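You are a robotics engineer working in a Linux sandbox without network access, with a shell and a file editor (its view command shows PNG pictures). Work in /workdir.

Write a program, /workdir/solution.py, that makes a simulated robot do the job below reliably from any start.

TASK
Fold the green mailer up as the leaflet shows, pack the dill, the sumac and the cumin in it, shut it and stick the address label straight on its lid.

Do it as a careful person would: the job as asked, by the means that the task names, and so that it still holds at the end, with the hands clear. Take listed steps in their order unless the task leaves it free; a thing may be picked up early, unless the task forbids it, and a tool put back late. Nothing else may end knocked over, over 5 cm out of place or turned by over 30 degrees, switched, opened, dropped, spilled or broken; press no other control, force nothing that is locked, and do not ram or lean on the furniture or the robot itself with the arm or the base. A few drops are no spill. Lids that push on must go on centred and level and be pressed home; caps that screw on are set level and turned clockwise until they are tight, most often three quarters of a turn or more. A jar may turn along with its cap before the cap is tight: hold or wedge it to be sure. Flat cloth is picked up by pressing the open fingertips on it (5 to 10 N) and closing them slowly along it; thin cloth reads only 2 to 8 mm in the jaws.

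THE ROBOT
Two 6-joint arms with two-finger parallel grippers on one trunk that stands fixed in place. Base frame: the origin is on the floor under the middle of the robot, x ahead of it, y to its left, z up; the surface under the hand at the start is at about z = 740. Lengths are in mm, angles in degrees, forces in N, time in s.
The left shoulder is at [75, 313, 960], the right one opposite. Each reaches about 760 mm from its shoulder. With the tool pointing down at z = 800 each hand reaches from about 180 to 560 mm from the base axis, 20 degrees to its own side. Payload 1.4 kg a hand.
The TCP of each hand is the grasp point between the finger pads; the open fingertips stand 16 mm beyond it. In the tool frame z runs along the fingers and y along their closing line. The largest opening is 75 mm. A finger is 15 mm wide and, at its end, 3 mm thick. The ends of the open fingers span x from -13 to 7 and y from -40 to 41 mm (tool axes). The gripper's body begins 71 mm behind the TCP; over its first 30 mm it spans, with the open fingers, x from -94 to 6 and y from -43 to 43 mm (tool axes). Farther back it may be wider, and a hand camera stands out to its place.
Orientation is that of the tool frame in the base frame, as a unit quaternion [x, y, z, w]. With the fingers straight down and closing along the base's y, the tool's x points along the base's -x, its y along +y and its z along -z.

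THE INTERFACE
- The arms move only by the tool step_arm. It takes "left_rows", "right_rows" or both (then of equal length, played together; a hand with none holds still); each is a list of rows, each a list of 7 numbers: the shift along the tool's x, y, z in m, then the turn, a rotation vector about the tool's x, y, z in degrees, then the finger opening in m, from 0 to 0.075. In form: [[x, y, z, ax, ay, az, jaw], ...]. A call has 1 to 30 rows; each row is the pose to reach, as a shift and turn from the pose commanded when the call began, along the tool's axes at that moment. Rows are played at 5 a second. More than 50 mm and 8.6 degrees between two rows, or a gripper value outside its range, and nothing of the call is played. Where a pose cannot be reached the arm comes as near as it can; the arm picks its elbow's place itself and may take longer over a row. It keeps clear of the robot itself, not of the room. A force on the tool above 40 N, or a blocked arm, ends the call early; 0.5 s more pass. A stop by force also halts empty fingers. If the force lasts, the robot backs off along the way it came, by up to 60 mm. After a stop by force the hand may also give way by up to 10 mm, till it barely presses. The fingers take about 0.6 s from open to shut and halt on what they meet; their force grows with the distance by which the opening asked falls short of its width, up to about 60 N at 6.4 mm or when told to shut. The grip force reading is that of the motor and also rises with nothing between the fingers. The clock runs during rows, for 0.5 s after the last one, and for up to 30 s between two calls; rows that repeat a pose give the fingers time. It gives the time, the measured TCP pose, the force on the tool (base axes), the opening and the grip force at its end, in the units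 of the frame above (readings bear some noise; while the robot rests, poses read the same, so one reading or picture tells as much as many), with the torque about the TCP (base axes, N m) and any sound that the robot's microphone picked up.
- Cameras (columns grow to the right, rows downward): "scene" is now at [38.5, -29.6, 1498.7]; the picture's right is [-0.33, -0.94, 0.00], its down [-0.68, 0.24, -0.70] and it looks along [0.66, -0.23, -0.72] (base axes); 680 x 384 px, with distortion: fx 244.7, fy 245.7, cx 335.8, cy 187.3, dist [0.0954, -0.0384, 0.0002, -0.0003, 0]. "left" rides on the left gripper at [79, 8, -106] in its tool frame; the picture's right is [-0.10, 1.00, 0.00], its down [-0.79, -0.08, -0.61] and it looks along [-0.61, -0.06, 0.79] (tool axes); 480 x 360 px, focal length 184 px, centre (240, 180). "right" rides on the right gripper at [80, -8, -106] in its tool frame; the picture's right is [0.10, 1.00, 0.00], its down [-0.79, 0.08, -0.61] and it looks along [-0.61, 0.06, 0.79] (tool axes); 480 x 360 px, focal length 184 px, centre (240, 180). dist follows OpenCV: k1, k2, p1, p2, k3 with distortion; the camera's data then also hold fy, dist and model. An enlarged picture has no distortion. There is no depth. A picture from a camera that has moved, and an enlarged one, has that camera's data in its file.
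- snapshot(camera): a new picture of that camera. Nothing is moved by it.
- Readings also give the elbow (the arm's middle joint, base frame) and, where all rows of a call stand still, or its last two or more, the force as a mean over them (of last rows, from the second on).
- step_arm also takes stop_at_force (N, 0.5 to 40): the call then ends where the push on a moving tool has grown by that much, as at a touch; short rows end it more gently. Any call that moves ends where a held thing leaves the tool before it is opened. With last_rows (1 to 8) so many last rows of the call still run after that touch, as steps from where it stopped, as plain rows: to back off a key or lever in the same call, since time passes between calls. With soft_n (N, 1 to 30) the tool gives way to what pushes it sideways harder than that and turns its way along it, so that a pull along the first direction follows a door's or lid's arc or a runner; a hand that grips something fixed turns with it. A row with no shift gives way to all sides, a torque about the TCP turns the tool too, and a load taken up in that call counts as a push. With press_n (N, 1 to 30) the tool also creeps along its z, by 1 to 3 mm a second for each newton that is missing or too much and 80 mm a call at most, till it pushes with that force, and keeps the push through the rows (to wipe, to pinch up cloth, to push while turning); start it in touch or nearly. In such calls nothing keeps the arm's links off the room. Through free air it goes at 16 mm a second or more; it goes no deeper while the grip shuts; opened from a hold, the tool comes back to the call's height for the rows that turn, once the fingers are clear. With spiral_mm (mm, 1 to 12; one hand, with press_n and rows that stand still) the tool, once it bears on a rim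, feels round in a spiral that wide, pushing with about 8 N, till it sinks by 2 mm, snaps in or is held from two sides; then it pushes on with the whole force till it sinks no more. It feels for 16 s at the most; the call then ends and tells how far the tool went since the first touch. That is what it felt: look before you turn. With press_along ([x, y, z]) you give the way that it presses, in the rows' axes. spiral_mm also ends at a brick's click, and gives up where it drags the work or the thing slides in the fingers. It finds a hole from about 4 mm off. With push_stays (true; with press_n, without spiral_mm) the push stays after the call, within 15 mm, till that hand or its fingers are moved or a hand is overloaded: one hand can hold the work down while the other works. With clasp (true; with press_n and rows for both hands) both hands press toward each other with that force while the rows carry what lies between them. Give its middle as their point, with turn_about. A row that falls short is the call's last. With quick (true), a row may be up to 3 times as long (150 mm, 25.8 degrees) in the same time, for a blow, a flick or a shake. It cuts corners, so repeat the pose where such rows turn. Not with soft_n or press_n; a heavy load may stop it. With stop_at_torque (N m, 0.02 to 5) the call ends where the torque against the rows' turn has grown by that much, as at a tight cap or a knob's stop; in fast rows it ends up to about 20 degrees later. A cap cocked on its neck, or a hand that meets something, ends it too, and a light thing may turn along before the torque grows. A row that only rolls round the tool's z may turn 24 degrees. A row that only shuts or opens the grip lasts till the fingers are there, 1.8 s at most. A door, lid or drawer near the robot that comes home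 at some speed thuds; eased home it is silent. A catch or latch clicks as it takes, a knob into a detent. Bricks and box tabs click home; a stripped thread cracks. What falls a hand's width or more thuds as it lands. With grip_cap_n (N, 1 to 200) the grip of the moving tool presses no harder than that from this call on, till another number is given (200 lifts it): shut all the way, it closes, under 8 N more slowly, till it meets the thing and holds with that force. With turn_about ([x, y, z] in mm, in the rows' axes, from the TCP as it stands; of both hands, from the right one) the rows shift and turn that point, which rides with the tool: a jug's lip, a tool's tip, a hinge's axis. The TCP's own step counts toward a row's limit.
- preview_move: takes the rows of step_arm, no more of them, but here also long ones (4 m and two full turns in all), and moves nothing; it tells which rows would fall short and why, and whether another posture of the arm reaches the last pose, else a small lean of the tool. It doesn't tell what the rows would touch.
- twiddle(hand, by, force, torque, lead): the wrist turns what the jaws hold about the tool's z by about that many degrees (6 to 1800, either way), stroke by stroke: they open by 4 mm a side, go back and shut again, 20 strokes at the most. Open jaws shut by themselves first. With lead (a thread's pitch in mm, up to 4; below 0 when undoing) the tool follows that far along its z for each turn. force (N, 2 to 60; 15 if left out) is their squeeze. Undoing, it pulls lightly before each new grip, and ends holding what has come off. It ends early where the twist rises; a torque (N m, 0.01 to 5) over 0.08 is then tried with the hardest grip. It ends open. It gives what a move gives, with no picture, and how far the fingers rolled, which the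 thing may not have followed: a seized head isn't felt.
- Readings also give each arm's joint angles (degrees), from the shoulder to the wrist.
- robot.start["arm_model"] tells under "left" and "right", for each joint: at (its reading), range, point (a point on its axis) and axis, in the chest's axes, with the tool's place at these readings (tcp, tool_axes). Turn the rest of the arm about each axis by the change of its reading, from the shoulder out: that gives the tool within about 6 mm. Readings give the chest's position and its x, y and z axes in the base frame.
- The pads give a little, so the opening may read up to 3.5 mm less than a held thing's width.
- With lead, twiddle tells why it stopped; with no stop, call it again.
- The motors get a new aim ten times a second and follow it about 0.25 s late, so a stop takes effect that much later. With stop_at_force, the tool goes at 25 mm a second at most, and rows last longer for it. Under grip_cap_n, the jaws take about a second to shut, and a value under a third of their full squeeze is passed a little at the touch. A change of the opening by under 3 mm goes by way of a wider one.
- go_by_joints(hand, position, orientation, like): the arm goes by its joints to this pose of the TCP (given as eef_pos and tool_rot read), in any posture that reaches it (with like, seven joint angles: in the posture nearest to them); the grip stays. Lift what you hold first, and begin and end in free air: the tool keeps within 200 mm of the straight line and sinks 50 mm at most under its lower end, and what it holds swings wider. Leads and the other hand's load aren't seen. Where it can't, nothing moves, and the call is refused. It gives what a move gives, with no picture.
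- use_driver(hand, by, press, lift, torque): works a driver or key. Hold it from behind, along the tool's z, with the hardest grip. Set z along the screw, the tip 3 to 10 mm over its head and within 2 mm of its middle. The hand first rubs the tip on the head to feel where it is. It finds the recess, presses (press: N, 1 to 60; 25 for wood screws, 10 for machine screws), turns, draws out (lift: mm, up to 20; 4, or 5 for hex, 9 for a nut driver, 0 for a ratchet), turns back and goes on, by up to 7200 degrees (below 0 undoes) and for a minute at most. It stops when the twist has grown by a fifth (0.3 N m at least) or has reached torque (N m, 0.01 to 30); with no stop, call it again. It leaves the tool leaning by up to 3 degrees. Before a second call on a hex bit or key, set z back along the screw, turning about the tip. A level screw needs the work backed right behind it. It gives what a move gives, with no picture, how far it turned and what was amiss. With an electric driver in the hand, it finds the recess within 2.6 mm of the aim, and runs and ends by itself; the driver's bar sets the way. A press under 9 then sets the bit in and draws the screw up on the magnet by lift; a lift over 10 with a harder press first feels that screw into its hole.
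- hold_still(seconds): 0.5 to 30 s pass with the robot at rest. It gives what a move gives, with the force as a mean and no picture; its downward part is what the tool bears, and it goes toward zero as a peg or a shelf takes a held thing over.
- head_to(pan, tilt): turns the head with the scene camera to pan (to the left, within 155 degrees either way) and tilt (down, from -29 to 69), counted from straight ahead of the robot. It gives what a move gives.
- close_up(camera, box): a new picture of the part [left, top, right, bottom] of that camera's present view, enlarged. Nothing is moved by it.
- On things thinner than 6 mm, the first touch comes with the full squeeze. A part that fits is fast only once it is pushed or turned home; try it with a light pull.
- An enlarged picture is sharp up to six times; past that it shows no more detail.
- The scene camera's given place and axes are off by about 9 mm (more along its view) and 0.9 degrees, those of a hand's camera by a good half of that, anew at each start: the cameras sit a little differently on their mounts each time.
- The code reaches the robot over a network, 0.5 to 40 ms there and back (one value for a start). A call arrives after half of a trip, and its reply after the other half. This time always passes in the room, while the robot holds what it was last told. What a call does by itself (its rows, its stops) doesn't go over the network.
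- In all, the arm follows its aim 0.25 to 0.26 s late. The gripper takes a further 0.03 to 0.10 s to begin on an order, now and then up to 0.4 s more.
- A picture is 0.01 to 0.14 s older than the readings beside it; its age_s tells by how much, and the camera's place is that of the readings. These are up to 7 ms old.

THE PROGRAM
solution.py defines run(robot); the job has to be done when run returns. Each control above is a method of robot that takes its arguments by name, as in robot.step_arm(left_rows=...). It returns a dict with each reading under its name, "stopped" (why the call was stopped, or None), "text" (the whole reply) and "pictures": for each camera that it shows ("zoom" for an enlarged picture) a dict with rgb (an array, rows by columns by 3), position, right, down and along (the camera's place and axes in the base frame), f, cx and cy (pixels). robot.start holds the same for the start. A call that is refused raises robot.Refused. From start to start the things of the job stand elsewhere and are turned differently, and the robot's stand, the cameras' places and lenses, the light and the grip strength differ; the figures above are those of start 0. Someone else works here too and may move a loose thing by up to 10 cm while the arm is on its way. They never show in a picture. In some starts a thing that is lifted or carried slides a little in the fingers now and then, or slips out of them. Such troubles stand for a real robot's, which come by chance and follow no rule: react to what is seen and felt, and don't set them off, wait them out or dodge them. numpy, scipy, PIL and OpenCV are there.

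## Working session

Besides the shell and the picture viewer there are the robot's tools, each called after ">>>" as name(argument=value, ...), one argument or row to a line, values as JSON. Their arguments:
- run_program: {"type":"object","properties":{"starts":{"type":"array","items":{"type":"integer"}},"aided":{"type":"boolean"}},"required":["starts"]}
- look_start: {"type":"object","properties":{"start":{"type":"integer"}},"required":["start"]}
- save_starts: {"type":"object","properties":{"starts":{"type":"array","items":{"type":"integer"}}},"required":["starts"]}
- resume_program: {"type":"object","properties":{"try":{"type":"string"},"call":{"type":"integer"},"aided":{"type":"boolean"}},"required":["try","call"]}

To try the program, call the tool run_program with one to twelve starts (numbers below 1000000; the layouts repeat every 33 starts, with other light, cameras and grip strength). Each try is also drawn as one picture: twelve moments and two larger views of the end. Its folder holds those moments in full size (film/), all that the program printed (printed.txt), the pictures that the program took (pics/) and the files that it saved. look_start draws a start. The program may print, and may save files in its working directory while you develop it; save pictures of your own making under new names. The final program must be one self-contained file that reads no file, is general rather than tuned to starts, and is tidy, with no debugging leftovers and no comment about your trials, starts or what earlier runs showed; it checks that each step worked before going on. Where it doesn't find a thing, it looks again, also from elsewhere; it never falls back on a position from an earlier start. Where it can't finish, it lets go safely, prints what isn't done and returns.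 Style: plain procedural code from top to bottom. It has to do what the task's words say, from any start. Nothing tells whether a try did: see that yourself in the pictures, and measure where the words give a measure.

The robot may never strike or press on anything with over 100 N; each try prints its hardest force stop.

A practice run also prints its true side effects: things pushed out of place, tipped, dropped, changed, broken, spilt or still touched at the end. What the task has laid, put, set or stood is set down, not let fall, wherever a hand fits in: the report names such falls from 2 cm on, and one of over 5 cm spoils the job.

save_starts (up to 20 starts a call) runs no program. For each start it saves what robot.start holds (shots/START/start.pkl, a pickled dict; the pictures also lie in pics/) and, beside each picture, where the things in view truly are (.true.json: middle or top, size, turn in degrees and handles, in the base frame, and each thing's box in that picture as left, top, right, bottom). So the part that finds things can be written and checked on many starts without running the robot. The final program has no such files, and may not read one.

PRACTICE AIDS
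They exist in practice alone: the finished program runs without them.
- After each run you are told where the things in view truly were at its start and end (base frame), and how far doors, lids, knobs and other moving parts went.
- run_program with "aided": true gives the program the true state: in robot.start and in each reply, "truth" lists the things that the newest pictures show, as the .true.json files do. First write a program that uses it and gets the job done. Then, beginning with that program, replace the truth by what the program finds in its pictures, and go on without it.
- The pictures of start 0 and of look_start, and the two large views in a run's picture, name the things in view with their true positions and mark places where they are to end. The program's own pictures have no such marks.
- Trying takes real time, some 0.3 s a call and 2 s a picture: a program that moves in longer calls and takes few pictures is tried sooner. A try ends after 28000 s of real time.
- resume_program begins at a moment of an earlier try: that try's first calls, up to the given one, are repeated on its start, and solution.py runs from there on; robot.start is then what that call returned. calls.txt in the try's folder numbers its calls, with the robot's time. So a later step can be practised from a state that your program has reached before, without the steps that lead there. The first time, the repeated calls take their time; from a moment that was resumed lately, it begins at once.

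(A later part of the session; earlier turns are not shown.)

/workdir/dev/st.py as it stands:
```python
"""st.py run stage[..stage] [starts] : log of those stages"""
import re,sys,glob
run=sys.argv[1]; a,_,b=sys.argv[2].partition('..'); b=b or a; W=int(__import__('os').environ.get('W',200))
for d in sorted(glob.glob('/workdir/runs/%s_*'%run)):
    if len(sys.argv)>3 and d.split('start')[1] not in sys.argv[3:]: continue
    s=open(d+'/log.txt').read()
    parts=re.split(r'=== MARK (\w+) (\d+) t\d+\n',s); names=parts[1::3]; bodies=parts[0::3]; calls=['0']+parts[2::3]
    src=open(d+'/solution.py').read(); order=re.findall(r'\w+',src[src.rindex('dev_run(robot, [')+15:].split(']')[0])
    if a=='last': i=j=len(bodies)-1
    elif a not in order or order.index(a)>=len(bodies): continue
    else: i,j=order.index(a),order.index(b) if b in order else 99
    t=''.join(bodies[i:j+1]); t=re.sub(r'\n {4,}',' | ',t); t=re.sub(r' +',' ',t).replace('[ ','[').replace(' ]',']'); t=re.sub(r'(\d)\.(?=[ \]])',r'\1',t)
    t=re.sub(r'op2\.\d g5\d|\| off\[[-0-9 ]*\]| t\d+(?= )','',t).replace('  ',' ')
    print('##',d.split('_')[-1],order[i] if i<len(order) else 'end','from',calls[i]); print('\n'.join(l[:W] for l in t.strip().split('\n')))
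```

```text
truly, parts that move: green mailer left front ear turns from 90 (shut) to 0 (open) degrees: -0 at the start, -3.1 to 151.5 on the way, 89.4 at the end; green mailer front wall turns from 90 (shut) to 0 (open) degrees: 0 at the start, 0 to 136 on the way, 88.4 at the end; green mailer left outer wall turns from 90 (shut) to 0 (open) degrees: -0 at the start, -0.1 to 90.5 on the way, 89.7 at the end; green mailer left wall top turns from 90 (shut) to 0 (open) degrees: -0 at the start, -0 to 89.1 on the way, 73.7 at the end; green mailer left inner wall turns from 90 (shut) to 0 (open) degrees: -0 at the start, -0 to 111.4 on the way, 105.2 at the end; green mailer right front ear turns from 90 (shut) to 0 (open) degrees: -0 at the start, -3.1 to 149.6 on the way, 92 at the end; green mailer left back ear turns from 90 (shut) to 0 (open) degrees: 0 at the start, -1.1 to 146.1 on the way, 89.4 at the end; green mailer right inner wall turns from 90 (shut) to 0 (open) degrees: 0 at the start, 0 to 0.8 on the way, 0.6 at the end

start 3: the program ran to its end; ended at 362 s after 295 calls; force stops 0; side effects: parcel right front ear is still touched; parcel right back ear is still touched; picture: runs/059_start3/film.png
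truly, at the start (base frame, mm): green mailer middle [336.0, 95.0, 741.0], turned -74.0 degrees; dill middle [396.0, 424.0, 759.0], turned -106.0 degrees; green mailer inside top [340.0, 96.0, 743.0], turned -74.0 degrees; sumac middle [478.0, 401.0, 759.0], turned -106.0 degrees; cumin middle [560.0, 378.0, 759.0], turned -106.0 degrees; address label middle [379.0, -282.0, 815.0], turned -56.0 degrees; green mailer right front ear middle [299.0, -31.0, 741.0], turned to -0.0 degrees (shut 90.0, open 0.0); green mailer front wall middle [267.0, 74.0, 741.0], turned to 0.0 degrees (shut 90.0, open 0.0); green mailer left inner wall middle [286.0, 266.0, 741.0], turned to -0.0 degrees (shut 90.0, open 0.0); green mailer right outer wall middle [370.0, -20.0, 741.0], turned to -0.0 degrees (shut 90.0, open 0.0); green mailer left wall top middle [294.0, 239.0, 741.0], turned to -0.0 degrees (shut 90.0, open 0.0); green mailer right wall top middle [378.0, -49.0, 741.0], turned to -0.0 degrees (shut 90.0, open 0.0); green mailer right inner wall middle [387.0, -77.0, 741.0], turned to 0.0 degrees (shut 90.0, open 0.0); green mailer left outer wall middle [303.0, 210.0, 741.0], turned to -0.0 degrees (shut 90.0, open 0.0); green mailer left back ear middle [374.0, 220.0, 741.0], turned to 0.0 degrees (shut 90.0, open 0.0); green mailer right back ear middle [436.0, 10.0, 741.0], turned to 0.0 degrees (shut 90.0, open 0.0)
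truly, at the end (base frame, mm): green mailer middle [395.0, 116.0, 741.0], turned -84.0 degrees; dill middle [396.0, 424.0, 759.0], turned -106.0 degrees; green mailer inside top [399.0, 116.0, 743.0], turned -84.0 degrees; cumin middle [560.0, 378.0, 759.0], turned -106.0 degrees; green mailer left inner wall middle [387.0, 202.0, 771.0], turned to 107.0 degrees (shut 90.0, open 0.0); green mailer left outer wall middle [386.0, 209.0, 768.0], turned to 89.7 degrees (shut 90.0, open 0.0); green mailer left front ear middle [359.0, 203.0, 767.0], turned to 89.4 degrees (shut 90.0, open 0.0); green mailer left wall top middle [386.0, 206.0, 796.0], turned to 71.8 degrees (shut 90.0, open 0.0); green mailer right front ear middle [376.0, 24.0, 767.0], turned to 91.3 degrees (shut 90.0, open 0.0); green mailer right back ear middle [434.0, 30.0, 769.0], turned to 90.0 degrees (shut 90.0, open 0.0); green mailer right outer wall middle [407.0, -3.0, 742.0], turned to 1.0 degrees (shut 90.0, open 0.0); green mailer left back ear middle [417.0, 209.0, 769.0], turned to 89.4 degrees (shut 90.0, open 0.0); green mailer right wall top middle [409.0, -33.0, 742.0], turned to -0.6 degrees (shut 90.0, open 0.0); green mailer front wall middle [348.0, 111.0, 768.0], turned to 87.8 degrees (shut 90.0, open 0.0); green mailer right inner wall middle [412.0, -62.0, 743.0], turned to 0.5 degrees (shut 90.0, open 0.0); green mailer right lid wing middle [466.0, 22.0, 838.0], turned to 0.0 degrees (shut 90.0, open 0.0)
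truly, parts that move: green mailer right front ear turns from 90 (shut) to 0 (open) degrees: -0 at the start, -2.4 to 153.8 on the way, 91.3 at the end; green mailer front wall turns from 90 (shut) to 0 (open) degrees: 0 at the start, -1.6 to 135.6 on the way, 87.8 at the end; green mailer left inner wall turns from 90 (shut) to 0 (open) degrees: -0 at the start, -0 to 113.9 on the way, 107 at the end; green mailer right outer wall turns from 90 (shut) to 0 (open) degrees: -0 at the start, -0.1 to 3.3 on the way, 1 at the end; green mailer left wall top turns from 90 (shut) to 0 (open) degrees: -0 at the start, -0 to 76.2 on the way, 71.8 at the end; green mailer right wall top turns from 90 (shut) to 0 (open) degrees: -0 at the start, -0.7 to 0.7 on the way, -0.6 at the end; green mailer right inner wall turns from 90 (shut) to 0 (open) degrees: 0 at the start, 0 to 0.7 on the way, 0.5 at the end; green mailer left outer wall turns from 90 (shut) to 0 (open) degrees: -0 at the start, -0.1 to 90.5 on the way, 89.7 at the end

start 7: the program ran to its end; ended at 358 s after 290 calls; force stops 0; side effects: parcel right back ear is still touched; picture: runs/059_start7/film.png
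truly, at the start (base frame, mm): green mailer middle [402.0, -9.0, 741.0], turned -94.0 degrees; dill middle [488.0, 413.0, 759.0], turned 138.0 degrees; green mailer inside top [406.0, -10.0, 743.0], turned -94.0 degrees; sumac middle [431.0, 349.0, 759.0], turned 138.0 degrees; cumin middle [375.0, 286.0, 759.0], turned 138.0 degrees; address label middle [459.0, -262.0, 815.0], turned -124.0 degrees; white parcel board middle [431.0, 349.0, 744.0], turned 138.0 degrees; green mailer left inner wall middle [416.0, 169.0, 741.0], turned to -0.0 degrees (shut 90.0, open 0.0); green mailer left wall top middle [413.0, 140.0, 741.0], turned to -0.0 degrees (shut 90.0, open 0.0); green mailer left front ear middle [339.0, 106.0, 741.0], turned to -0.0 degrees (shut 90.0, open 0.0); label feeder middle [499.0, -289.0, 777.0], turned -124.0 degrees; green mailer left outer wall middle [411.0, 110.0, 741.0], turned to -0.0 degrees (shut 90.0, open 0.0); green mailer right inner wall middle [388.0, -188.0, 741.0], turned to 0.0 degrees (shut 90.0, open 0.0); green mailer left back ear middle [481.0, 94.0, 741.0], turned to 0.0 degrees (shut 90.0, open 0.0); green mailer right wall top middle [390.0, -159.0, 741.0], turned to -0.0 degrees (shut 90.0, open 0.0); green mailer right front ear middle [322.0, -113.0, 741.0], turned to -0.0 degrees (shut 90.0, open 0.0)
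truly, at the end (base frame, mm): green mailer middle [409.0, 49.0, 742.0], turned -100.0 degrees; dill middle [488.0, 413.0, 759.0], turned 138.0 degrees; green mailer inside top [413.0, 48.0, 743.0], turned -100.0 degrees; sumac middle [431.0, 349.0, 759.0], turned 138.0 degrees; cumin middle [375.0, 286.0, 759.0], turned 138.0 degrees; address label middle [459.0, -262.0, 815.0], turned -124.0 degrees; green mailer left front ear middle [392.0, 145.0, 771.0], turned to 86.3 degrees (shut 90.0, open 0.0); green mailer right outer wall middle [388.0, -69.0, 742.0], turned to 0.7 degrees (shut 90.0, open 0.0); green mailer right front ear middle [350.0, -47.0, 769.0], turned to 41.4 degrees (shut 90.0, open 0.0); green mailer left back ear middle [452.0, 134.0, 767.0], turned to 86.7 degrees (shut 90.0, open 0.0); green mailer left outer wall middle [431.0, 167.0, 744.0], turned to 5.1 degrees (shut 90.0, open 0.0); green mailer right wall top middle [382.0, -98.0, 742.0], turned to -0.4 degrees (shut 90.0, open 0.0); green mailer left wall top middle [436.0, 196.0, 747.0], turned to 1.9 degrees (shut 90.0, open 0.0); green mailer right inner wall middle [377.0, -127.0, 743.0], turned to 0.5 degrees (shut 90.0, open 0.0); green mailer left lid wing middle [475.0, 140.0, 840.0], turned to -0.4 degrees (shut 90.0, open 0.0); green mailer front wall middle [356.0, 59.0, 767.0], turned to 74.2 degrees (shut 90.0, open 0.0)
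truly, parts that move: green mailer left inner wall turns from 90 (shut) to 0 (open) degrees: -0 at the start, -0 to 0.9 on the way, 0.9 at the end; green mailer left wall top turns from 90 (shut) to 0 (open) degrees: -0 at the start, -0 to 1.9 on the way, 1.9 at the end; green mailer left front ear turns from 90 (shut) to 0 (open) degrees: -0 at the start, -7.6 to 152.6 on the way, 86.3 at the end; green mailer left outer wall turns from 90 (shut) to 0 (open) degrees: -0 at the start, -0.1 to 5.4 on the way, 5.1 at the end; green mailer right inner wall turns from 90 (shut) to 0 (open) degrees: 0 at the start, 0 to 0.7 on the way, 0.5 at the end; green mailer left back ear turns from 90 (shut) to 0 (open) degrees: 0 at the start, -1.1 to 152.8 on the way, 86.7 at the end; green mailer right wall top turns from 90 (shut) to 0 (open) degrees: -0 at the start, -0.6 to 0.5 on the way, -0.4 at the end; green mailer right front ear turns from 90 (shut) to 0 (open) degrees: -0 at the start, -7.6 to 93.5 on the way, 41.4 at the end

start 13: the program ran to its end; ended at 134 s after 92 calls; force stops 1, the hardest at 43 N; side effects: none; picture: runs/059_start13/film.png
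truly, at the start (base frame, mm): green mailer middle [477.0, -70.0, 741.0], turned -75.0 degrees; dill middle [552.0, 459.0, 759.0], turned -123.0 degrees; green mailer inside top [481.0, -69.0, 743.0], turned -75.0 degrees; sumac middle [623.0, 413.0, 759.0], turned -123.0 degrees; cumin middle [694.0, 366.0, 759.0], turned -123.0 degrees; address label middle [605.0, -382.0, 815.0], turned -55.0 degrees; green mailer left front ear middle [379.0, 17.0, 741.0], turned to -0.0 degrees (shut 90.0, open 0.0); green mailer front wall middle [407.0, -89.0, 741.0], turned to 0.0 degrees (shut 90.0, open 0.0); green mailer left outer wall middle [446.0, 46.0, 741.0], turned to -0.0 degrees (shut 90.0, open 0.0); green mailer left wall top middle [438.0, 75.0, 741.0], turned to -0.0 degrees (shut 90.0, open 0.0); green mailer left inner wall middle [430.0, 103.0, 741.0], turned to -0.0 degrees (shut 90.0, open 0.0); green mailer right front ear middle [437.0, -195.0, 741.0], turned to -0.0 degrees (shut 90.0, open 0.0); green mailer left back ear middle [517.0, 55.0, 741.0], turned to 0.0 degrees (shut 90.0, open 0.0); green mailer back wall middle [548.0, -51.0, 741.0], turned to -0.0 degrees (shut 90.0, open 0.0); green mailer right outer wall middle [508.0, -186.0, 741.0], turned to -0.0 degrees (shut 90.0, open 0.0); green mailer right wall top middle [516.0, -215.0, 741.0], turned to -0.0 degrees (shut 90.0, open 0.0)
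truly, at the end (base frame, mm): green mailer middle [207.0, -43.0, 122.0], turned -88.0 degrees; cumin middle [694.0, 366.0, 759.0], turned -123.0 degrees; address label middle [605.0, -382.0, 815.0], turned -55.0 degrees; white parcel board middle [623.0, 413.0, 744.0], turned -123.0 degrees; label feeder middle [644.0, -354.0, 777.0], turned -55.0 degrees
truly, parts that move: green mailer left front ear turns from 90 (shut) to 0 (open) degrees: -0 at the start, -0 to 0.1 on the way, 0.1 at the end; green mailer front wall turns from 90 (shut) to 0 (open) degrees: 0 at the start, 0 to 0.1 on the way, 0.1 at the end; green mailer left outer wall turns from 90 (shut) to 0 (open) degrees: -0 at the start, -0.1 to -0 on the way, 0 at the end; green mailer left wall top turns from 90 (shut) to 0 (open) degrees: -0 at the start, -0 to 0.6 on the way, 0.6 at the end; green mailer left inner wall turns from 90 (shut) to 0 (open) degrees: -0 at the start, -0 to -0 on the way, -0 at the end; green mailer right front ear turns from 90 (shut) to 0 (open) degrees: -0 at the start, -0 to 0.1 on the way, 0.1 at the end; green mailer left back ear turns from 90 (shut) to 0 (open) degrees: 0 at the start, 0 to 0 on the way, 0 at the end; green mailer back wall turns from 90 (shut) to 0 (open) degrees: -0 at the start, -0.3 to 3.1 on the way, 3.1 at the end

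start 29: the program ran to its end; ended at 342 s after 276 calls; force stops 0; side effects: parcel right back ear is still touched; picture: runs/059_start29/film.png
truly, at the start (base frame, mm): green mailer middle [489.0, -116.0, 741.0], turned -79.0 degrees; dill middle [466.0, 304.0, 759.0], turned -129.0 degrees; green mailer inside top [493.0, -115.0, 743.0], turned -79.0 degrees; sumac middle [532.0, 251.0, 759.0], turned -129.0 degrees; cumin middle [599.0, 198.0, 759.0], turned -129.0 degrees; address label middle [617.0, -435.0, 815.0], turned -53.0 degrees; green mailer front wall middle [418.0, -130.0, 741.0], turned to 0.0 degrees (shut 90.0, open 0.0); green mailer right front ear middle [441.0, -237.0, 741.0], turned to -0.0 degrees (shut 90.0, open 0.0); green mailer left front ear middle [398.0, -22.0, 741.0], turned to -0.0 degrees (shut 90.0, open 0.0); green mailer right outer wall middle [513.0, -233.0, 741.0], turned to -0.0 degrees (shut 90.0, open 0.0); green mailer right wall top middle [519.0, -263.0, 741.0], turned to -0.0 degrees (shut 90.0, open 0.0); green mailer right inner wall middle [525.0, -291.0, 741.0], turned to 0.0 degrees (shut 90.0, open 0.0); green mailer left outer wall middle [466.0, 2.0, 741.0], turned to -0.0 degrees (shut 90.0, open 0.0); green mailer back wall middle [561.0, -101.0, 741.0], turned to -0.0 degrees (shut 90.0, open 0.0); green mailer right back ear middle [581.0, -209.0, 741.0], turned to 0.0 degrees (shut 90.0, open 0.0); green mailer left wall top middle [460.0, 31.0, 741.0], turned to -0.0 degrees (shut 90.0, open 0.0)
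truly, at the end (base frame, mm): green mailer middle [446.0, 5.0, 742.0], turned -101.0 degrees; dill middle [466.0, 304.0, 759.0], turned -129.0 degrees; green mailer inside top [450.0, 5.0, 743.0], turned -101.0 degrees; sumac middle [532.0, 251.0, 759.0], turned -129.0 degrees; address label middle [617.0, -435.0, 815.0], turned -53.0 degrees; green mailer left front ear middle [430.0, 102.0, 771.0], turned to 84.7 degrees (shut 90.0, open 0.0); green mailer right back ear middle [459.0, -92.0, 769.0], turned to 81.7 degrees (shut 90.0, open 0.0); green mailer right outer wall middle [423.0, -112.0, 742.0], turned to 0.4 degrees (shut 90.0, open 0.0); green mailer right front ear middle [394.0, -79.0, 771.0], turned to 82.0 degrees (shut 90.0, open 0.0); green mailer left outer wall middle [469.0, 123.0, 743.0], turned to 3.2 degrees (shut 90.0, open 0.0); green mailer right wall top middle [417.0, -142.0, 742.0], turned to -0.6 degrees (shut 90.0, open 0.0); green mailer left back ear middle [510.0, 103.0, 767.0], turned to 19.5 degrees (shut 90.0, open 0.0); green mailer left wall top middle [475.0, 152.0, 745.0], turned to 2.0 degrees (shut 90.0, open 0.0); green mailer right lid wing middle [488.0, -106.0, 838.0], turned to -1.1 degrees (shut 90.0, open 0.0); green mailer right inner wall middle [411.0, -170.0, 742.0], turned to 0.6 degrees (shut 90.0, open 0.0); green mailer left inner wall middle [481.0, 180.0, 748.0], turned to 1.9 degrees (shut 90.0, open 0.0)
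truly, parts that move: green mailer front wall turns from 90 (shut) to 0 (open) degrees: 0 at the start, 0 to 135.8 on the way, 73.9 at the end; green mailer right front ear turns from 90 (shut) to 0 (open) degrees: -0 at the start, -2.7 to 144.7 on the way, 82 at the end; green mailer left front ear turns from 90 (shut) to 0 (open) degrees: -0 at the start, -2.7 to 149.5 on the way, 84.7 at the end; green mailer right outer wall turns from 90 (shut) to 0 (open) degrees: -0 at the start, -0.1 to 1.5 on the way, 0.4 at the end; green mailer right wall top turns from 90 (shut) to 0 (open) degrees: -0 at the start, -0.7 to 0.8 on the way, -0.6 at the end; green mailer right inner wall turns from 90 (shut) to 0 (open) degrees: 0 at the start, 0 to 0.8 on the way, 0.6 at the end; green mailer left outer wall turns from 90 (shut) to 0 (open) degrees: -0 at the start, -0.1 to 3.2 on the way, 3.2 at the end; green mailer back wall turns from 90 (shut) to 0 (open) degrees: -0 at the start, -0.1 to 84.5 on the way, 79.4 at the end

start 24: the program ran to its end; ended at 372 s after 312 calls; force stops 0; side effects: parcel right side is still touched; parcel right inner is still touched; parcel left side is still touched; parcel left inner is still touched; picture: runs/059_start24/film.png
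truly, at the start (base frame, mm): green mailer middle [351.0, -79.0, 741.0], turned -71.0 degrees; dill middle [586.0, 331.0, 759.0], turned 87.0 degrees; green mailer inside top [355.0, -78.0, 743.0], turned -71.0 degrees; sumac middle [501.0, 335.0, 759.0], turned 87.0 degrees; cumin middle [416.0, 339.0, 759.0], turned 87.0 degrees; address label middle [344.0, -428.0, 815.0], turned -62.0 degrees; green mailer front wall middle [282.0, -103.0, 741.0], turned to 0.0 degrees (shut 90.0, open 0.0); green mailer left front ear middle [247.0, 1.0, 741.0], turned to -0.0 degrees (shut 90.0, open 0.0); green mailer left outer wall middle [311.0, 34.0, 741.0], turned to -0.0 degrees (shut 90.0, open 0.0); green mailer left wall top middle [301.0, 63.0, 741.0], turned to -0.0 degrees (shut 90.0, open 0.0); green mailer right front ear middle [320.0, -206.0, 741.0], turned to -0.0 degrees (shut 90.0, open 0.0); green mailer back wall middle [420.0, -55.0, 741.0], turned to -0.0 degrees (shut 90.0, open 0.0); green mailer left inner wall middle [292.0, 90.0, 741.0], turned to -0.0 degrees (shut 90.0, open 0.0); green mailer left back ear middle [382.0, 48.0, 741.0], turned to 0.0 degrees (shut 90.0, open 0.0); green mailer right outer wall middle [391.0, -192.0, 741.0], turned to -0.0 degrees (shut 90.0, open 0.0); green mailer right wall top middle [401.0, -220.0, 741.0], turned to -0.0 degrees (shut 90.0, open 0.0)
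truly, at the end (base frame, mm): green mailer middle [405.0, 20.0, 741.0], turned -90.0 degrees; dill middle [586.0, 331.0, 759.0], turned 87.0 degrees; green mailer inside top [409.0, 20.0, 743.0], turned -90.0 degrees; cumin middle [416.0, 339.0, 759.0], turned 87.0 degrees; green mailer left front ear middle [377.0, 110.0, 767.0], turned to 89.8 degrees (shut 90.0, open 0.0); green mailer right wall top middle [405.0, -73.0, 795.0], turned to 84.7 degrees (shut 90.0, open 0.0); green mailer left outer wall middle [405.0, 113.0, 768.0], turned to 90.4 degrees (shut 90.0, open 0.0); green mailer left inner wall middle [405.0, 107.0, 769.0], turned to 97.3 degrees (shut 90.0, open 0.0); green mailer right inner wall middle [405.0, -51.0, 778.0], turned to 51.6 degrees (shut 90.0, open 0.0); green mailer right outer wall middle [405.0, -75.0, 768.0], turned to 86.7 degrees (shut 90.0, open 0.0); green mailer right front ear middle [378.0, -70.0, 767.0], turned to 88.9 degrees (shut 90.0, open 0.0); green mailer left wall top middle [405.0, 110.0, 795.0], turned to 83.3 degrees (shut 90.0, open 0.0); green mailer left back ear middle [433.0, 110.0, 768.0], turned to 89.8 degrees (shut 90.0, open 0.0); green mailer right lid wing middle [458.0, -81.0, 839.0], turned to -0.6 degrees (shut 90.0, open 0.0); green mailer front wall middle [357.0, 20.0, 768.0], turned to 87.3 degrees (shut 90.0, open 0.0); green mailer left lid wing middle [457.0, 121.0, 839.0], turned to 0.1 degrees (shut 90.0, open 0.0)
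truly, parts that move: green mailer front wall turns from 90 (shut) to 0 (open) degrees: 0 at the start, -1.4 to 135.8 on the way, 87.3 at the end; green mailer left front ear turns from 90 (shut) to 0 (open) degrees: -0 at the start, -2.7 to 146.4 on the way, 89.8 at the end; green mailer left outer wall turns from 90 (shut) to 0 (open) degrees: -0 at the start, -0.1 to 90.5 on the way, 90.4 at the end; green mailer left wall top turns from 90 (shut) to 0 (open) degrees: -0 at the start, -0 to 98.8 on the way, 83.3 at the end; green mailer right front ear turns from 90 (shut) to 0 (open) degrees: -0 at the start, -2.7 to 146.1 on the way, 88.9 at the end; green mailer back wall turns from 90 (shut) to 0 (open) degrees: -0 at the start, -0 to 91.7 on the way, 86.5 at the end; green mailer left inner wall turns from 90 (shut) to 0 (open) degrees: -0 at the start, -0 to 111.4 on the way, 97.3 at the end; green mailer left back ear turns from 90 (shut) to 0 (open) degrees: 0 at the start, -1.1 to 149.3 on the way, 89.8 at the end

start 0: the program ran to its end; ended at 376 s after 313 calls; force stops 0; side effects: parcel right side is still touched; parcel right inner is still touched; parcel left side is still touched; parcel left inner is still touched; picture: runs/059_start0/film.png
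truly, at the start (base frame, mm): green mailer middle [472.0, -2.0, 741.0], turned -79.0 degrees; dill middle [614.0, 224.0, 759.0], turned 27.0 degrees; green mailer inside top [476.0, -1.0, 743.0], turned -79.0 degrees; sumac middle [575.0, 300.0, 759.0], turned 27.0 degrees; cumin middle [537.0, 376.0, 759.0], turned 27.0 degrees; address label middle [453.0, -445.0, 815.0], turned -58.0 degrees; green mailer front wall middle [401.0, -15.0, 741.0], turned to 0.0 degrees (shut 90.0, open 0.0); green mailer right front ear middle [422.0, -123.0, 741.0], turned to -0.0 degrees (shut 90.0, open 0.0); green mailer right outer wall middle [494.0, -120.0, 741.0], turned to -0.0 degrees (shut 90.0, open 0.0); green mailer left front ear middle [381.0, 93.0, 741.0], turned to -0.0 degrees (shut 90.0, open 0.0); green mailer right wall top middle [500.0, -149.0, 741.0], turned to -0.0 degrees (shut 90.0, open 0.0); green mailer right inner wall middle [505.0, -177.0, 741.0], turned to 0.0 degrees (shut 90.0, open 0.0); green mailer left outer wall middle [450.0, 116.0, 741.0], turned to -0.0 degrees (shut 90.0, open 0.0); green mailer back wall middle [544.0, 12.0, 741.0], turned to -0.0 degrees (shut 90.0, open 0.0); green mailer right back ear middle [563.0, -96.0, 741.0], turned to 0.0 degrees (shut 90.0, open 0.0); green mailer left wall top middle [444.0, 146.0, 741.0], turned to -0.0 degrees (shut 90.0, open 0.0)
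truly, at the end (base frame, mm): green mailer middle [381.0, 3.0, 741.0], turned -91.0 degrees; dill middle [614.0, 224.0, 759.0], turned 27.0 degrees; green mailer inside top [385.0, 3.0, 743.0], turned -91.0 degrees; sumac middle [575.0, 300.0, 759.0], turned 27.0 degrees; green mailer left front ear middle [356.0, 93.0, 767.0], turned to 89.8 degrees (shut 90.0, open 0.0); green mailer right wall top middle [379.0, -90.0, 795.0], turned to 81.6 degrees (shut 90.0, open 0.0); green mailer left outer wall middle [383.0, 96.0, 768.0], turned to 90.4 degrees (shut 90.0, open 0.0); green mailer left inner wall middle [383.0, 90.0, 770.0], turned to 98.6 degrees (shut 90.0, open 0.0); green mailer right inner wall middle [380.0, -67.0, 779.0], turned to 52.1 degrees (shut 90.0, open 0.0); green mailer left wall top middle [383.0, 92.0, 795.0], turned to 82.0 degrees (shut 90.0, open 0.0); green mailer right outer wall middle [379.0, -92.0, 768.0], turned to 86.4 degrees (shut 90.0, open 0.0); green mailer right front ear middle [352.0, -87.0, 767.0], turned to 89.0 degrees (shut 90.0, open 0.0); green mailer left back ear middle [412.0, 92.0, 768.0], turned to 89.8 degrees (shut 90.0, open 0.0); green mailer right back ear middle [408.0, -88.0, 768.0], turned to 88.7 degrees (shut 90.0, open 0.0); green mailer right lid wing middle [434.0, -99.0, 839.0], turned to 0.0 degrees (shut 90.0, open 0.0); green mailer front wall middle [334.0, 4.0, 768.0], turned to 88.0 degrees (shut 90.0, open 0.0)
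truly, parts that move: green mailer front wall turns from 90 (shut) to 0 (open) degrees: 0 at the start, 0 to 136.7 on the way, 88 at the end; green mailer right front ear turns from 90 (shut) to 0 (open) degrees: -0 at the start, -4.3 to 154.2 on the way, 89 at the end; green mailer right outer wall turns from 90 (shut) to 0 (open) degrees: -0 at the start, -0.3 to 90.5 on the way, 86.4 at the end; green mailer left front ear turns from 90 (shut) to 0 (open) degrees: -0 at the start, -4.3 to 147.1 on the way, 89.8 at the end; green mailer right wall top turns from 90 (shut) to 0 (open) degrees: -0 at the start, -0.7 to 95.3 on the way, 81.6 at the end; green mailer right inner wall turns from 90 (shut) to 0 (open) degrees: 0 at the start, 0 to 70 on the way, 52.1 at the end; green mailer left outer wall turns from 90 (shut) to 0 (open) degrees: -0 at the start, -0.1 to 90.5 on the way, 90.4 at the end; green mailer back wall turns from 90 (shut) to 0 (open) degrees: -0 at the start, -0 to 88.8 on the way, 84.6 at the end

start 12: the program ran to its end; ended at 384 s after 321 calls; force stops 0; side effects: parcel left side is still touched; parcel left inner is still touched; picture: runs/059_start12/film.png
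truly, at the start (base frame, mm): green mailer middle [463.0, 112.0, 741.0], turned -87.0 degrees; dill middle [460.0, 458.0, 759.0], turned -126.0 degrees; green mailer inside top [467.0, 113.0, 743.0], turned -87.0 degrees; sumac middle [530.0, 408.0, 759.0], turned -126.0 degrees; cumin middle [599.0, 359.0, 759.0], turned -126.0 degrees; address label middle [460.0, -213.0, 815.0], turned -82.0 degrees; label feeder middle [507.0, -206.0, 777.0], turned -82.0 degrees; green mailer right inner wall middle [472.0, -66.0, 741.0], turned to 0.0 degrees (shut 90.0, open 0.0); green mailer right wall top middle [471.0, -37.0, 741.0], turned to -0.0 degrees (shut 90.0, open 0.0); green mailer right front ear middle [397.0, -1.0, 741.0], turned to -0.0 degrees (shut 90.0, open 0.0); green mailer left inner wall middle [454.0, 291.0, 741.0], turned to -0.0 degrees (shut 90.0, open 0.0); white parcel board middle [530.0, 408.0, 744.0], turned -126.0 degrees
truly, at the end (base frame, mm): green mailer middle [400.0, 28.0, 745.0], turned -90.0 degrees; green mailer inside top [404.0, 28.0, 746.0], turned -90.0 degrees; sumac middle [530.0, 408.0, 759.0], turned -126.0 degrees; cumin middle [599.0, 359.0, 759.0], turned -126.0 degrees; address label middle [460.0, -213.0, 815.0], turned -82.0 degrees; green mailer left front ear middle [372.0, 117.0, 773.0], turned to 89.4 degrees (shut 90.0, open 0.0); green mailer left outer wall middle [400.0, 121.0, 774.0], turned to 89.7 degrees (shut 90.0, open 0.0); green mailer left inner wall middle [400.0, 114.0, 776.0], turned to 102.1 degrees (shut 90.0, open 0.0); green mailer left wall top middle [400.0, 116.0, 801.0], turned to 78.4 degrees (shut 90.0, open 0.0); green mailer front wall middle [353.0, 27.0, 771.0], turned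 to 87.9 degrees (shut 90.0, open 0.0); green mailer left lid wing middle [459.0, 126.0, 845.0], turned to 0.1 degrees (shut 90.0, open 0.0); green mailer right wall top middle [401.0, -64.0, 796.0], turned to 78.1 degrees (shut 90.0, open 0.0); green mailer back wall middle [450.0, 27.0, 771.0], turned to 82.0 degrees (shut 90.0, open 0.0); green mailer right front ear middle [373.0, -63.0, 767.0], turned to 89.4 degrees (shut 90.0, open 0.0); green mailer right inner wall middle [401.0, -59.0, 771.0], turned to 101.0 degrees (shut 90.0, open 0.0); green mailer right outer wall middle [401.0, -66.0, 768.0], turned to 89.5 degrees (shut 90.0, open 0.0)
truly, parts that move: green mailer right inner wall turns from 90 (shut) to 0 (open) degrees: 0 at the start, 0 to 109.7 on the way, 101 at the end; green mailer right wall top turns from 90 (shut) to 0 (open) degrees: -0 at the start, -0.6 to 88.8 on the way, 78.1 at the end; green mailer right front ear turns from 90 (shut) to 0 (open) degrees: -0 at the start, -6.2 to 154.4 on the way, 89.4 at the end; green mailer left inner wall turns from 90 (shut) to 0 (open) degrees: -0 at the start, -0 to 110.9 on the way, 102.1 at the end; green mailer left front ear turns from 90 (shut) to 0 (open) degrees: -0 at the start, -6.2 to 153.4 on the way, 89.4 at the end; green mailer left wall top turns from 90 (shut) to 0 (open) degrees: -0 at the start, -0 to 88.6 on the way, 78.4 at the end; green mailer left outer wall turns from 90 (shut) to 0 (open) degrees: -0 at the start, -0.1 to 90.5 on the way, 89.7 at the end; green mailer left back ear turns from 90 (shut) to 0 (open) degrees: 0 at the start, -1.1 to 150.6 on the way, 89.3 at the end
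```

```bash
cd /workdir; W=260 python3 dev/st.py 059 last 13 19 18 27 | grep -v TEXT; W=200 python3 dev/st.py 059 raise_lid | grep -E "##|peak|raised|TEXT" | cut -c1-200 | head -24
```

```text
## start13 move_back from 85
dragged [-200.1 -57.2 1.9]
 #91 STOPPED stopped in row 13 (left hand): the force on the tool passed its limit at 43 N (the readings are from after the stop); the commanded pose is now the measured one
TROUBLE a move was stopped | z-619 tilt84 | z-619 tilt84
## start18 roll_left from 240
#242 lifted L[-226 -16 57] e[2 -4 1] F[0 1 2] R[93 -3 77] e[4 -8 -3] F[-1 0 -2] | box[373 -15 -87] off[3 -10 0] z68 tilt3
#244 under L[-187 -14 87] e[1 -2 -1] F[-1 0 -4] R[93 -2 74] e[3 -7 -3] F[4 -3 1] | low=16 lwt=9 liw=8 off[5 -8 0] z61 tilt4 z61 tilt4
#248 up L[-113 -7 60] e[2 0 4] F[-1 0 3] op56.6 g0 R[88 6 9] e[-2 1 2] F[4 -3 10] | lfe=89 low=88 lwt=6 liw=5 lbe=89 box[382 -10 -86]
#253 rolled L[-79 -13 23] e[0 -1 -1] F[-2 -1 2] op34.5 g0 R[87 6 9] e[-2 1 2] F[3 -2 11] | low=90 lwt=89 liw=54
 #255 STOPPED stopped in row 9 (left hand): the held thing left the tool; the commanded pose is now the measured one
#256 pinched L[-93 -15 32] e[-4 -3 -2] F[-1 1 -3] op9.1 g13 | lwt=69 liw=111 box[382 -5 -86] off[-5 0 0] 
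#258 press L[-93 -15 29] e[-4 -3 1] F[-4 -4 15] op9.0 g23 
#260 press L[-91 -11 25] e[-2 1 1] F[0 0 9] op9.2 g14 | box[383 -8 -87] off[-2 1 -1] 
#262 press L[-89 -10 22] e[0 2 2] F[1 1 2] op13.0 g2 | liw=105 off[-3 1 -1] 
#264 pinched L[-94 -15 31] e[-6 -3 -3] F[-4 -1 -3] op8.8 g24 | lwt=70 liw=110 row=2 box[382 -3 -86] off[-7 0 0] z3 tilt2 z3 tilt2
#266 press L[-92 -13 27] e[-3 -1 -1] F[0 0 2] op8.8 g23 | box[383 -6 -86] off[-4 1 0] 
#268 press L[-91 -13 26] e[-3 -1 2] F[-3 -2 11] op8.8 g23 
#270 press L[-92 -12 24] e[-3 0 4] F[-5 -7 22] op8.9 g24 
#272 pinched L[-95 -15 32] e[-7 -3 -2] F[-4 -1 -3] op8.9 g23 | lwt=72 liw=108 box[382 -2 -86] off[-8 1 0] z4 tilt2 z4 tilt2
#274 press L[-92 -14 26] e[-3 -2 -2] F[-1 3 -1] op8.9 g23 | box[383 -6 -86] off[-4 1 0] 
#276 press L[-92 -14 25] e[-3 -2 1] F[-3 -1 11] op8.9 g23 
#278 press L[-92 -13 24] e[-3 -1 4] F[-4 -3 19] op8.9 g23 
#280 open L[-87 -9 20] e[2 3 0] F[0 0 0] op30.3 g0 | liw=105 off[-3 1 0] 
TROUBLE the left side did not click
## start19 roll_left from 248
#250 lifted L[-228 -17 58] e[0 -5 2] F[0 -1 1] R[91 -8 75] e[1 -13 -5] F[0 0 -3] op1.9 g60 | fw=80 rfe=84 bw=74 rbe=54 box[414 31 -122] off[-8 31 -35] z35 tilt11
#252 under L[-185 -16 91] e[3 -4 3] F[-1 2 -2] R[91 -6 73] e[2 -11 -4] F[3 -3 1] op1.9 g60 | low=5 bw=76 rbe=55 off[-7 32 -34] z31 tilt13 z31 tilt13
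#256 up L[-72 -66 58] e[3 1 2] F[-1 0 2] op56.2 g0 R[100 15 15] e[-17 7 8] F[5 -4 15] r[4 6 -3] op2.4 g60 | low=1 bw=79 rbe=77 box[414 47 -104]
#262 rolled L[-77 -13 23] e[2 -1 -1] F[0 2 -2] op34.1 g0 R[100 16 15] e[-17 9 8] F[3 -2 12] r[4 6 -3] op1.9 g59 | fw=78 lfe=87
#264 pinched L[-89 -16 32] e[0 -4 -2] F[0 0 -2] op8.7 g0 | fw=76
#266 press L[-89 -10 28] e[0 2 0] F[0 1 1] op8.7 g0
#268 press L[-89 -10 24] e[0 2 0] F[0 0 2] op8.7 g0
#270 press L[-89 -10 20] e[0 2 0] F[-1 -1 2] op8.7 g0
#272 pinched L[-90 -15 32] e[-1 -3 -2] F[1 0 -2] op8.6 g0
#274 press L[-89 -11 28] e[0 1 0] F[-1 -2 3] op8.7 g0
#276 press L[-89 -10 25] e[0 2 1] F[0 0 3] op8.7 g0
#278 press L[-89 -10 20] e[0 2 0] F[0 -1 2] op8.7 g0
#280 pinched L[-89 -16 33] e[0 -4 -1] F[0 0 -3] op8.0 g0 | fw=74
#282 press L[-89 -12 28] e[0 0 0] F[-1 -3 2] op8.0 g1
#284 press L[-89 -10 25] e[0 2 1] F[-1 -2 2] op8.0 g0
#286 press L[-88 -10 20] e[0 2 0] F[0 0 3] op8.0 g0
#288 open L[-88 -10 20] e[0 2 0] F[0 0 0] op30.1 g0 | lfe=83
TROUBLE the left side did not click
## start27 roll_right from 285
#287 lifted L[-93 -9 85] e[-4 -6 -2] F[0 0 -3] op8.6 g54 R[225 -12 60] e[-3 0 4] F[0 0 2] | box[388 34 -90] off[-2 -7 0] z71 tilt1
#289 under L[-93 -8 82] e[-4 -5 -2] F[-3 -3 0] op8.6 g54 R[187 -7 90] e[-1 5 2] F[1 0 -3] | riw=7 rwt=8 row=15 off[-4 -6 0] z66 tilt3 z66 tilt3
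#293 up L[-89 -3 14] e[0 -1 0] F[-1 0 8] op8.7 g55 R[109 -5 64] e[-6 7 8] F[1 -2 2] r[2 2 0] op55.6 g0 | riw=5 rwt=6 row=89 rfe=89 liw=97 lwt=83 box[395 32 -89]
#298 rolled L[-90 -2 14] e[0 0 0] F[-3 -2 6] op8.7 g55 R[78 -6 29] e[0 5 5] F[2 -3 3] op34.3 g1 | riw=39 rwt=97 rbe=89 off[0 2 0] 
#300 pinched R[88 -9 38] e[-1 3 4] F[6 -2 -4] op16.8 g56 | riw=68 rwt=94 liw=96 lwt=85 box[396 28 -90] off[4 1 -1] z4 tilt2 z4 tilt2
#302 pinched R[88 -8 39] e[0 4 5] F[7 -1 -2] op16.0 g57 | riw=70 rwt=92 off[4 -1 -2] z4 tilt2 z4 tilt2
#304 pinched R[88 -7 39] e[0 5 5] F[6 -1 -4] op15.7 g52 | riw=75 rwt=88 liw=94 lwt=86 off[4 -1 -2] z4 tilt2 z4 tilt2
#306 open R[88 -7 40] e[-1 5 6] F[0 -1 -1] op30.0 g0 | riw=57 rwt=82 row=86 liw=96 off[3 -1 -2] 
TROUBLE the right side did not click
## start0 raise_lid from 66
#76 peak L[-52 42 152] e[0 1 -2] F[0 4 -1] R[79 6 2] e[4 -3 -4] F[1 -1 16] | bw=89 lid=8
#82 raised L[-159 180 82] e[-1 -2 1] F[1 -7 0] R[96 -5 66] e[0 0 0] F[-1 0 -2] | bw=44 lid=1 box[343 7 -95]
## start12 raise_lid from 64
#76 peak L[-52 41 152] e[0 0 -2] F[-1 4 -1] R[82 -6 3] e[6 -9 -4] F[-2 1 15] | bw=80 row=1 rbe=-1 lid=7 box[325 72 -82] off[-1 -19 11] 
#82 raised L[-119 222 82] e[-2 -2 1] F[1 -6 1] R[96 -14 67] e[1 -2 1] F[-2 2 -2] | bw=38 box[323 67 -83]
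## start13 raise_lid from 66
 #78 TEXT heard: thud
#79 peak L[-50 38 157] e[2 -3 2] F[-1 4 -1] R[111 -27 -17] e[33 -33 -24] F[0 0 1] r[-7 -7 -2] | box[214 -42 -88] off[63 -166 5] z-619 tilt84 z-619 tilt84 z-619 tilt84
#85 raised L[-184 360 78] e[-2 -2 -3] F[0 -4 0] R[52 148 69] e[2 -3 2] F[0 -1 -2] | z-619 tilt84
## start18 raise_lid from 67
#78 peak L[-53 42 155] e[-1 1 0] F[0 4 -1] R[79 2 3] e[1 -4 -3] F[1 -1 20] | bw=89 lid=8
#84 raised L[-151 176 78] e[0 -7 -3] F[-2 6 -2] R[98 -9 64] e[-1 0 -2] F[-1 1 -1] | bw=45 lid=1 box[346 12 -95]
## start19 raise_lid from 71
#84 peak L[-53 43 154] e[-1 2 -1] F[-1 4 -1] R[83 -19 3] e[10 -5 -3] F[1 0 16] | lid=8 off[2 2 -2] | bw=90 off[2 2 -2] 
#90 raised L[-164 170 82] e[-1 -4 1] F[2 -5 2] R[98 -31 68] e[4 -3 2] F[-1 0 -3] | bw=45 lid=1 box[280 -1 -96]
## start24 raise_lid from 66
#79 peak L[-53 42 153] e[-1 1 -2] F[0 4 0] R[82 -24 5] e[5 -6 -2] F[1 0 22] | bw=92 lid=7 off[1 2 -1] 
#85 raised L[-155 170 82] e[0 -4 1] F[2 -5 1] R[99 -32 69] e[1 0 3] F[0 0 -3] | bw=47 lid=1 box[279 5 -94]
## start27 raise_lid from 66
#79 peak L[-52 42 152] e[0 1 -2] F[-1 4 0] R[83 -24 3] e[7 -8 -4] F[3 -1 23] | rbe=-2 bw=92 lid=8 box[347 9 -96] off[2 5 -2] 
#85 raised L[-163 166 82] e[0 -2 1] F[1 -6 2] R[100 -30 67] e[3 0 1] F[0 0 -2] | bw=46 lid=1 box[344 7 -97]
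## start29 raise_lid from 64
#74 peak L[-52 42 153] e[0 1 -2] F[0 4 -1] R[78 1 5] e[1 -4 -2] F[2 -2 22] | row=2 bw=84 lid=8 box[362 -15 -87] off[-1 -10 5] 
```

```bash
cd /workdir && W=230 python3 dev/st.py 059 hold_ears 19 29 7 27 | grep -v TEXT; W=230 python3 dev/st.py 059 right_ears 7 29| grep -v TEXT;  W=160 python3 dev/st.py 059 crease_back | grep -E "peak" | cut -c50-
```

```text
## start19 hold_ears from 208
#217 one R[90 23 29] e[0 3 3] F[-2 2 0] op2.9 g6 | fw=89 rbe=91
#221 drawn R[89 16 16] e[-1 6 6] F[2 -2 12] r[2 0 0] op2.5 g8 | bw=84 | rfe=74 bw=80 box[385 22 -87]
#232 both R[89 11 19] e[-1 3 3] F[0 4 0] r[3 0 -1] op2.5 g10 | rfe=84 off[1 -2 -1]
#236 drawn R[87 16 17] e[-3 11 10] F[3 -1 15] r[5 0 -1] op3.1 g7 | rfe=86 rbe=93
#244 held R[90 15 16] e[0 10 9] F[4 -6 18] r[5 0 -2] op1.9 g60
## start27 hold_ears from 207
#215 one R[90 22 27] e[1 2 1] F[-2 2 0] op3.0 g9 | rbe=90 fw=88
#219 drawn R[90 17 15] e[1 7 5] F[1 -3 11] r[2 0 0] op3.0 g7 | bw=83 | rfe=82 bw=80
#230 both R[92 7 15] e[2 -1 -1] F[1 -1 0] op2.8 g19 | rfe=90
#234 drawn R[87 7 12] e[-2 2 5] F[2 -8 18] op2.9 g20 | rfe=96 rbe=96 bw=82
#242 held R[88 6 9] e[-2 3 2] F[2 -4 13] op2.7 g19 | rfe=94 rbe=94 bw=85
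## start29 hold_ears from 192
#200 one R[91 20 27] e[1 0 1] F[-2 2 0] op2.6 g7 | fw=88
#204 drawn R[90 17 17] e[1 7 7] F[2 -4 15] op3.0 g9 | bw=80 | rfe=77
#215 both R[89 14 19] e[0 6 3] F[-1 6 1] r[5 0 -1] op2.8 g8 | rfe=89 box[418 -15 -89] off[1 -2 0]
#219 drawn R[88 16 17] e[-2 11 10] F[3 -4 19] r[6 0 -1] op2.8 g8
#227 held R[88 15 16] e[-1 10 9] F[3 -3 22] r[6 0 -1]
## start7 hold_ears from 206
#215 one R[90 20 27] e[1 0 1] F[0 0 0] op2.7 g9 | fw=88 rbe=90
#219 drawn R[91 11 12] e[2 1 2] F[1 -2 6] op2.8 g7 | rfe=44 rbe=88
#228 both R[92 6 14] e[2 -2 -2] F[0 -1 0] op2.8 g10
#232 drawn R[90 4 8] e[1 -1 1] F[1 -2 7] op2.9 g6 | rfe=39 rbe=91
#240 held R[91 4 7] e[1 -1 0] F[1 -2 6] op1.9 g57 | rfe=41 bw=88 fw=80
## start29 right_ears from 167
#172 hold L[-59 -50 26] e[1 3 0] F[1 -1 8] | bw=76 box[414 -22 -91]
#173 behind R[117 75 10] e[-1 -1 0] F[0 -3 2]
#174 half R[96 23 24] e[-3 0 1] F[0 4 -3] | rbe=91
#177 peak L[-60 -50 26] e[0 3 0] F[0 1 10] R[64 38 22] e[-1 2 2] F[1 -3 2] | bw=72 rbe=159
#182 let R[174 27 103] e[0 2 0] F[-1 0 -2] | rbe=91
#183 behind R[118 -75 9] e[0 -1 -1] F[2 -2 0]
#184 half R[101 -28 17] e[3 -7 -3] F[1 -4 0] | rfe=64 box[422 -13 -87] off[-8 8 4] 
#187 peak L[-62 -47 25] e[-2 5 -1] F[-1 0 9] r[1 0 2] R[76 -25 17] e[3 0 -2] F[3 2 -1] | rfe=145 off[-7 7 3] 
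#192 let R[182 -39 100] e[0 2 1] F[0 1 -2] | rfe=82
## start7 right_ears from 174
#179 hold L[-61 -50 26] e[-1 2 0] F[2 1 10] | box[385 -14 -93]
#185 behind R[118 77 7] e[1 0 -1] F[0 4 -2] | low=4 box[375 24 -92]
#186 half R[96 25 28] e[-2 0 4] F[0 3 -2] | bw=69 fw=82 rbe=87
#189 peak L[-60 -49 25] e[0 -2 -1] F[-2 -2 12] R[64 38 22] e[-1 1 2] F[2 -3 1] | rbe=154
#194 let R[175 29 106] e[1 3 2] F[0 -1 -3] | rbe=88
#197 behind R[118 -74 10] e[0 0 -1] F[-1 1 -1]
#198 half R[106 -29 14] e[7 -8 -5] F[5 -5 1] | lwt=2 rfe=46 fw=80 box[385 30 -87] off[-6 10 5] 
#201 peak L[-63 -46 25] e[-3 2 -1] F[-6 -1 16] R[93 -32 13] e[20 -7 -6] F[19 1 19] r[-2 -4 -1] | rfe=93 off[-8 10 4] 
#206 let R[183 -45 98] e[2 3 -1] F[0 -1 -1] | rfe=52
 13 0] e[0 3 -3] F[0 -1 25] op20.2 g0 | rbe=-4 lid=11 | bw=80 rbe=-1 lid=1
13 1] e[-1 3 -2] F[-1 2 24] op20.2 g0 | rbe=-4 lid=11 | rbe=-1 lid=1
 12 1] e[0 2 -2] F[0 -1 26] op20.1 g0 | rbe=-4 lid=12 | rbe=-1 bw=80 lid=1
12 1] e[0 2 -2] F[1 -1 24] op19.7 g0 | rbe=-4 lid=11 | bw=80 rbe=-1 lid=1
 11 0] e[1 1 -3] F[1 1 23] op19.9 g0 | rbe=-4 lid=12 | bw=80 rbe=-1 lid=1
12 1] e[0 2 -1] F[0 0 24] op20.1 g0 | rbe=-3 lid=11 | rbe=-1 bw=79 lid=1
13 1] e[0 3 -2] F[1 0 24] op19.8 g0 | rbe=-4 lid=12 | bw=80 rbe=-1 lid=1
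13 0] e[-1 3 -2] F[0 0 25] op19.9 g0 | rbe=-4 lid=11 | rbe=-1
12 1] e[0 2 -2] F[-1 0 24] op19.9 g0 | lid=11 rbe=-4 | rbe=-1
```

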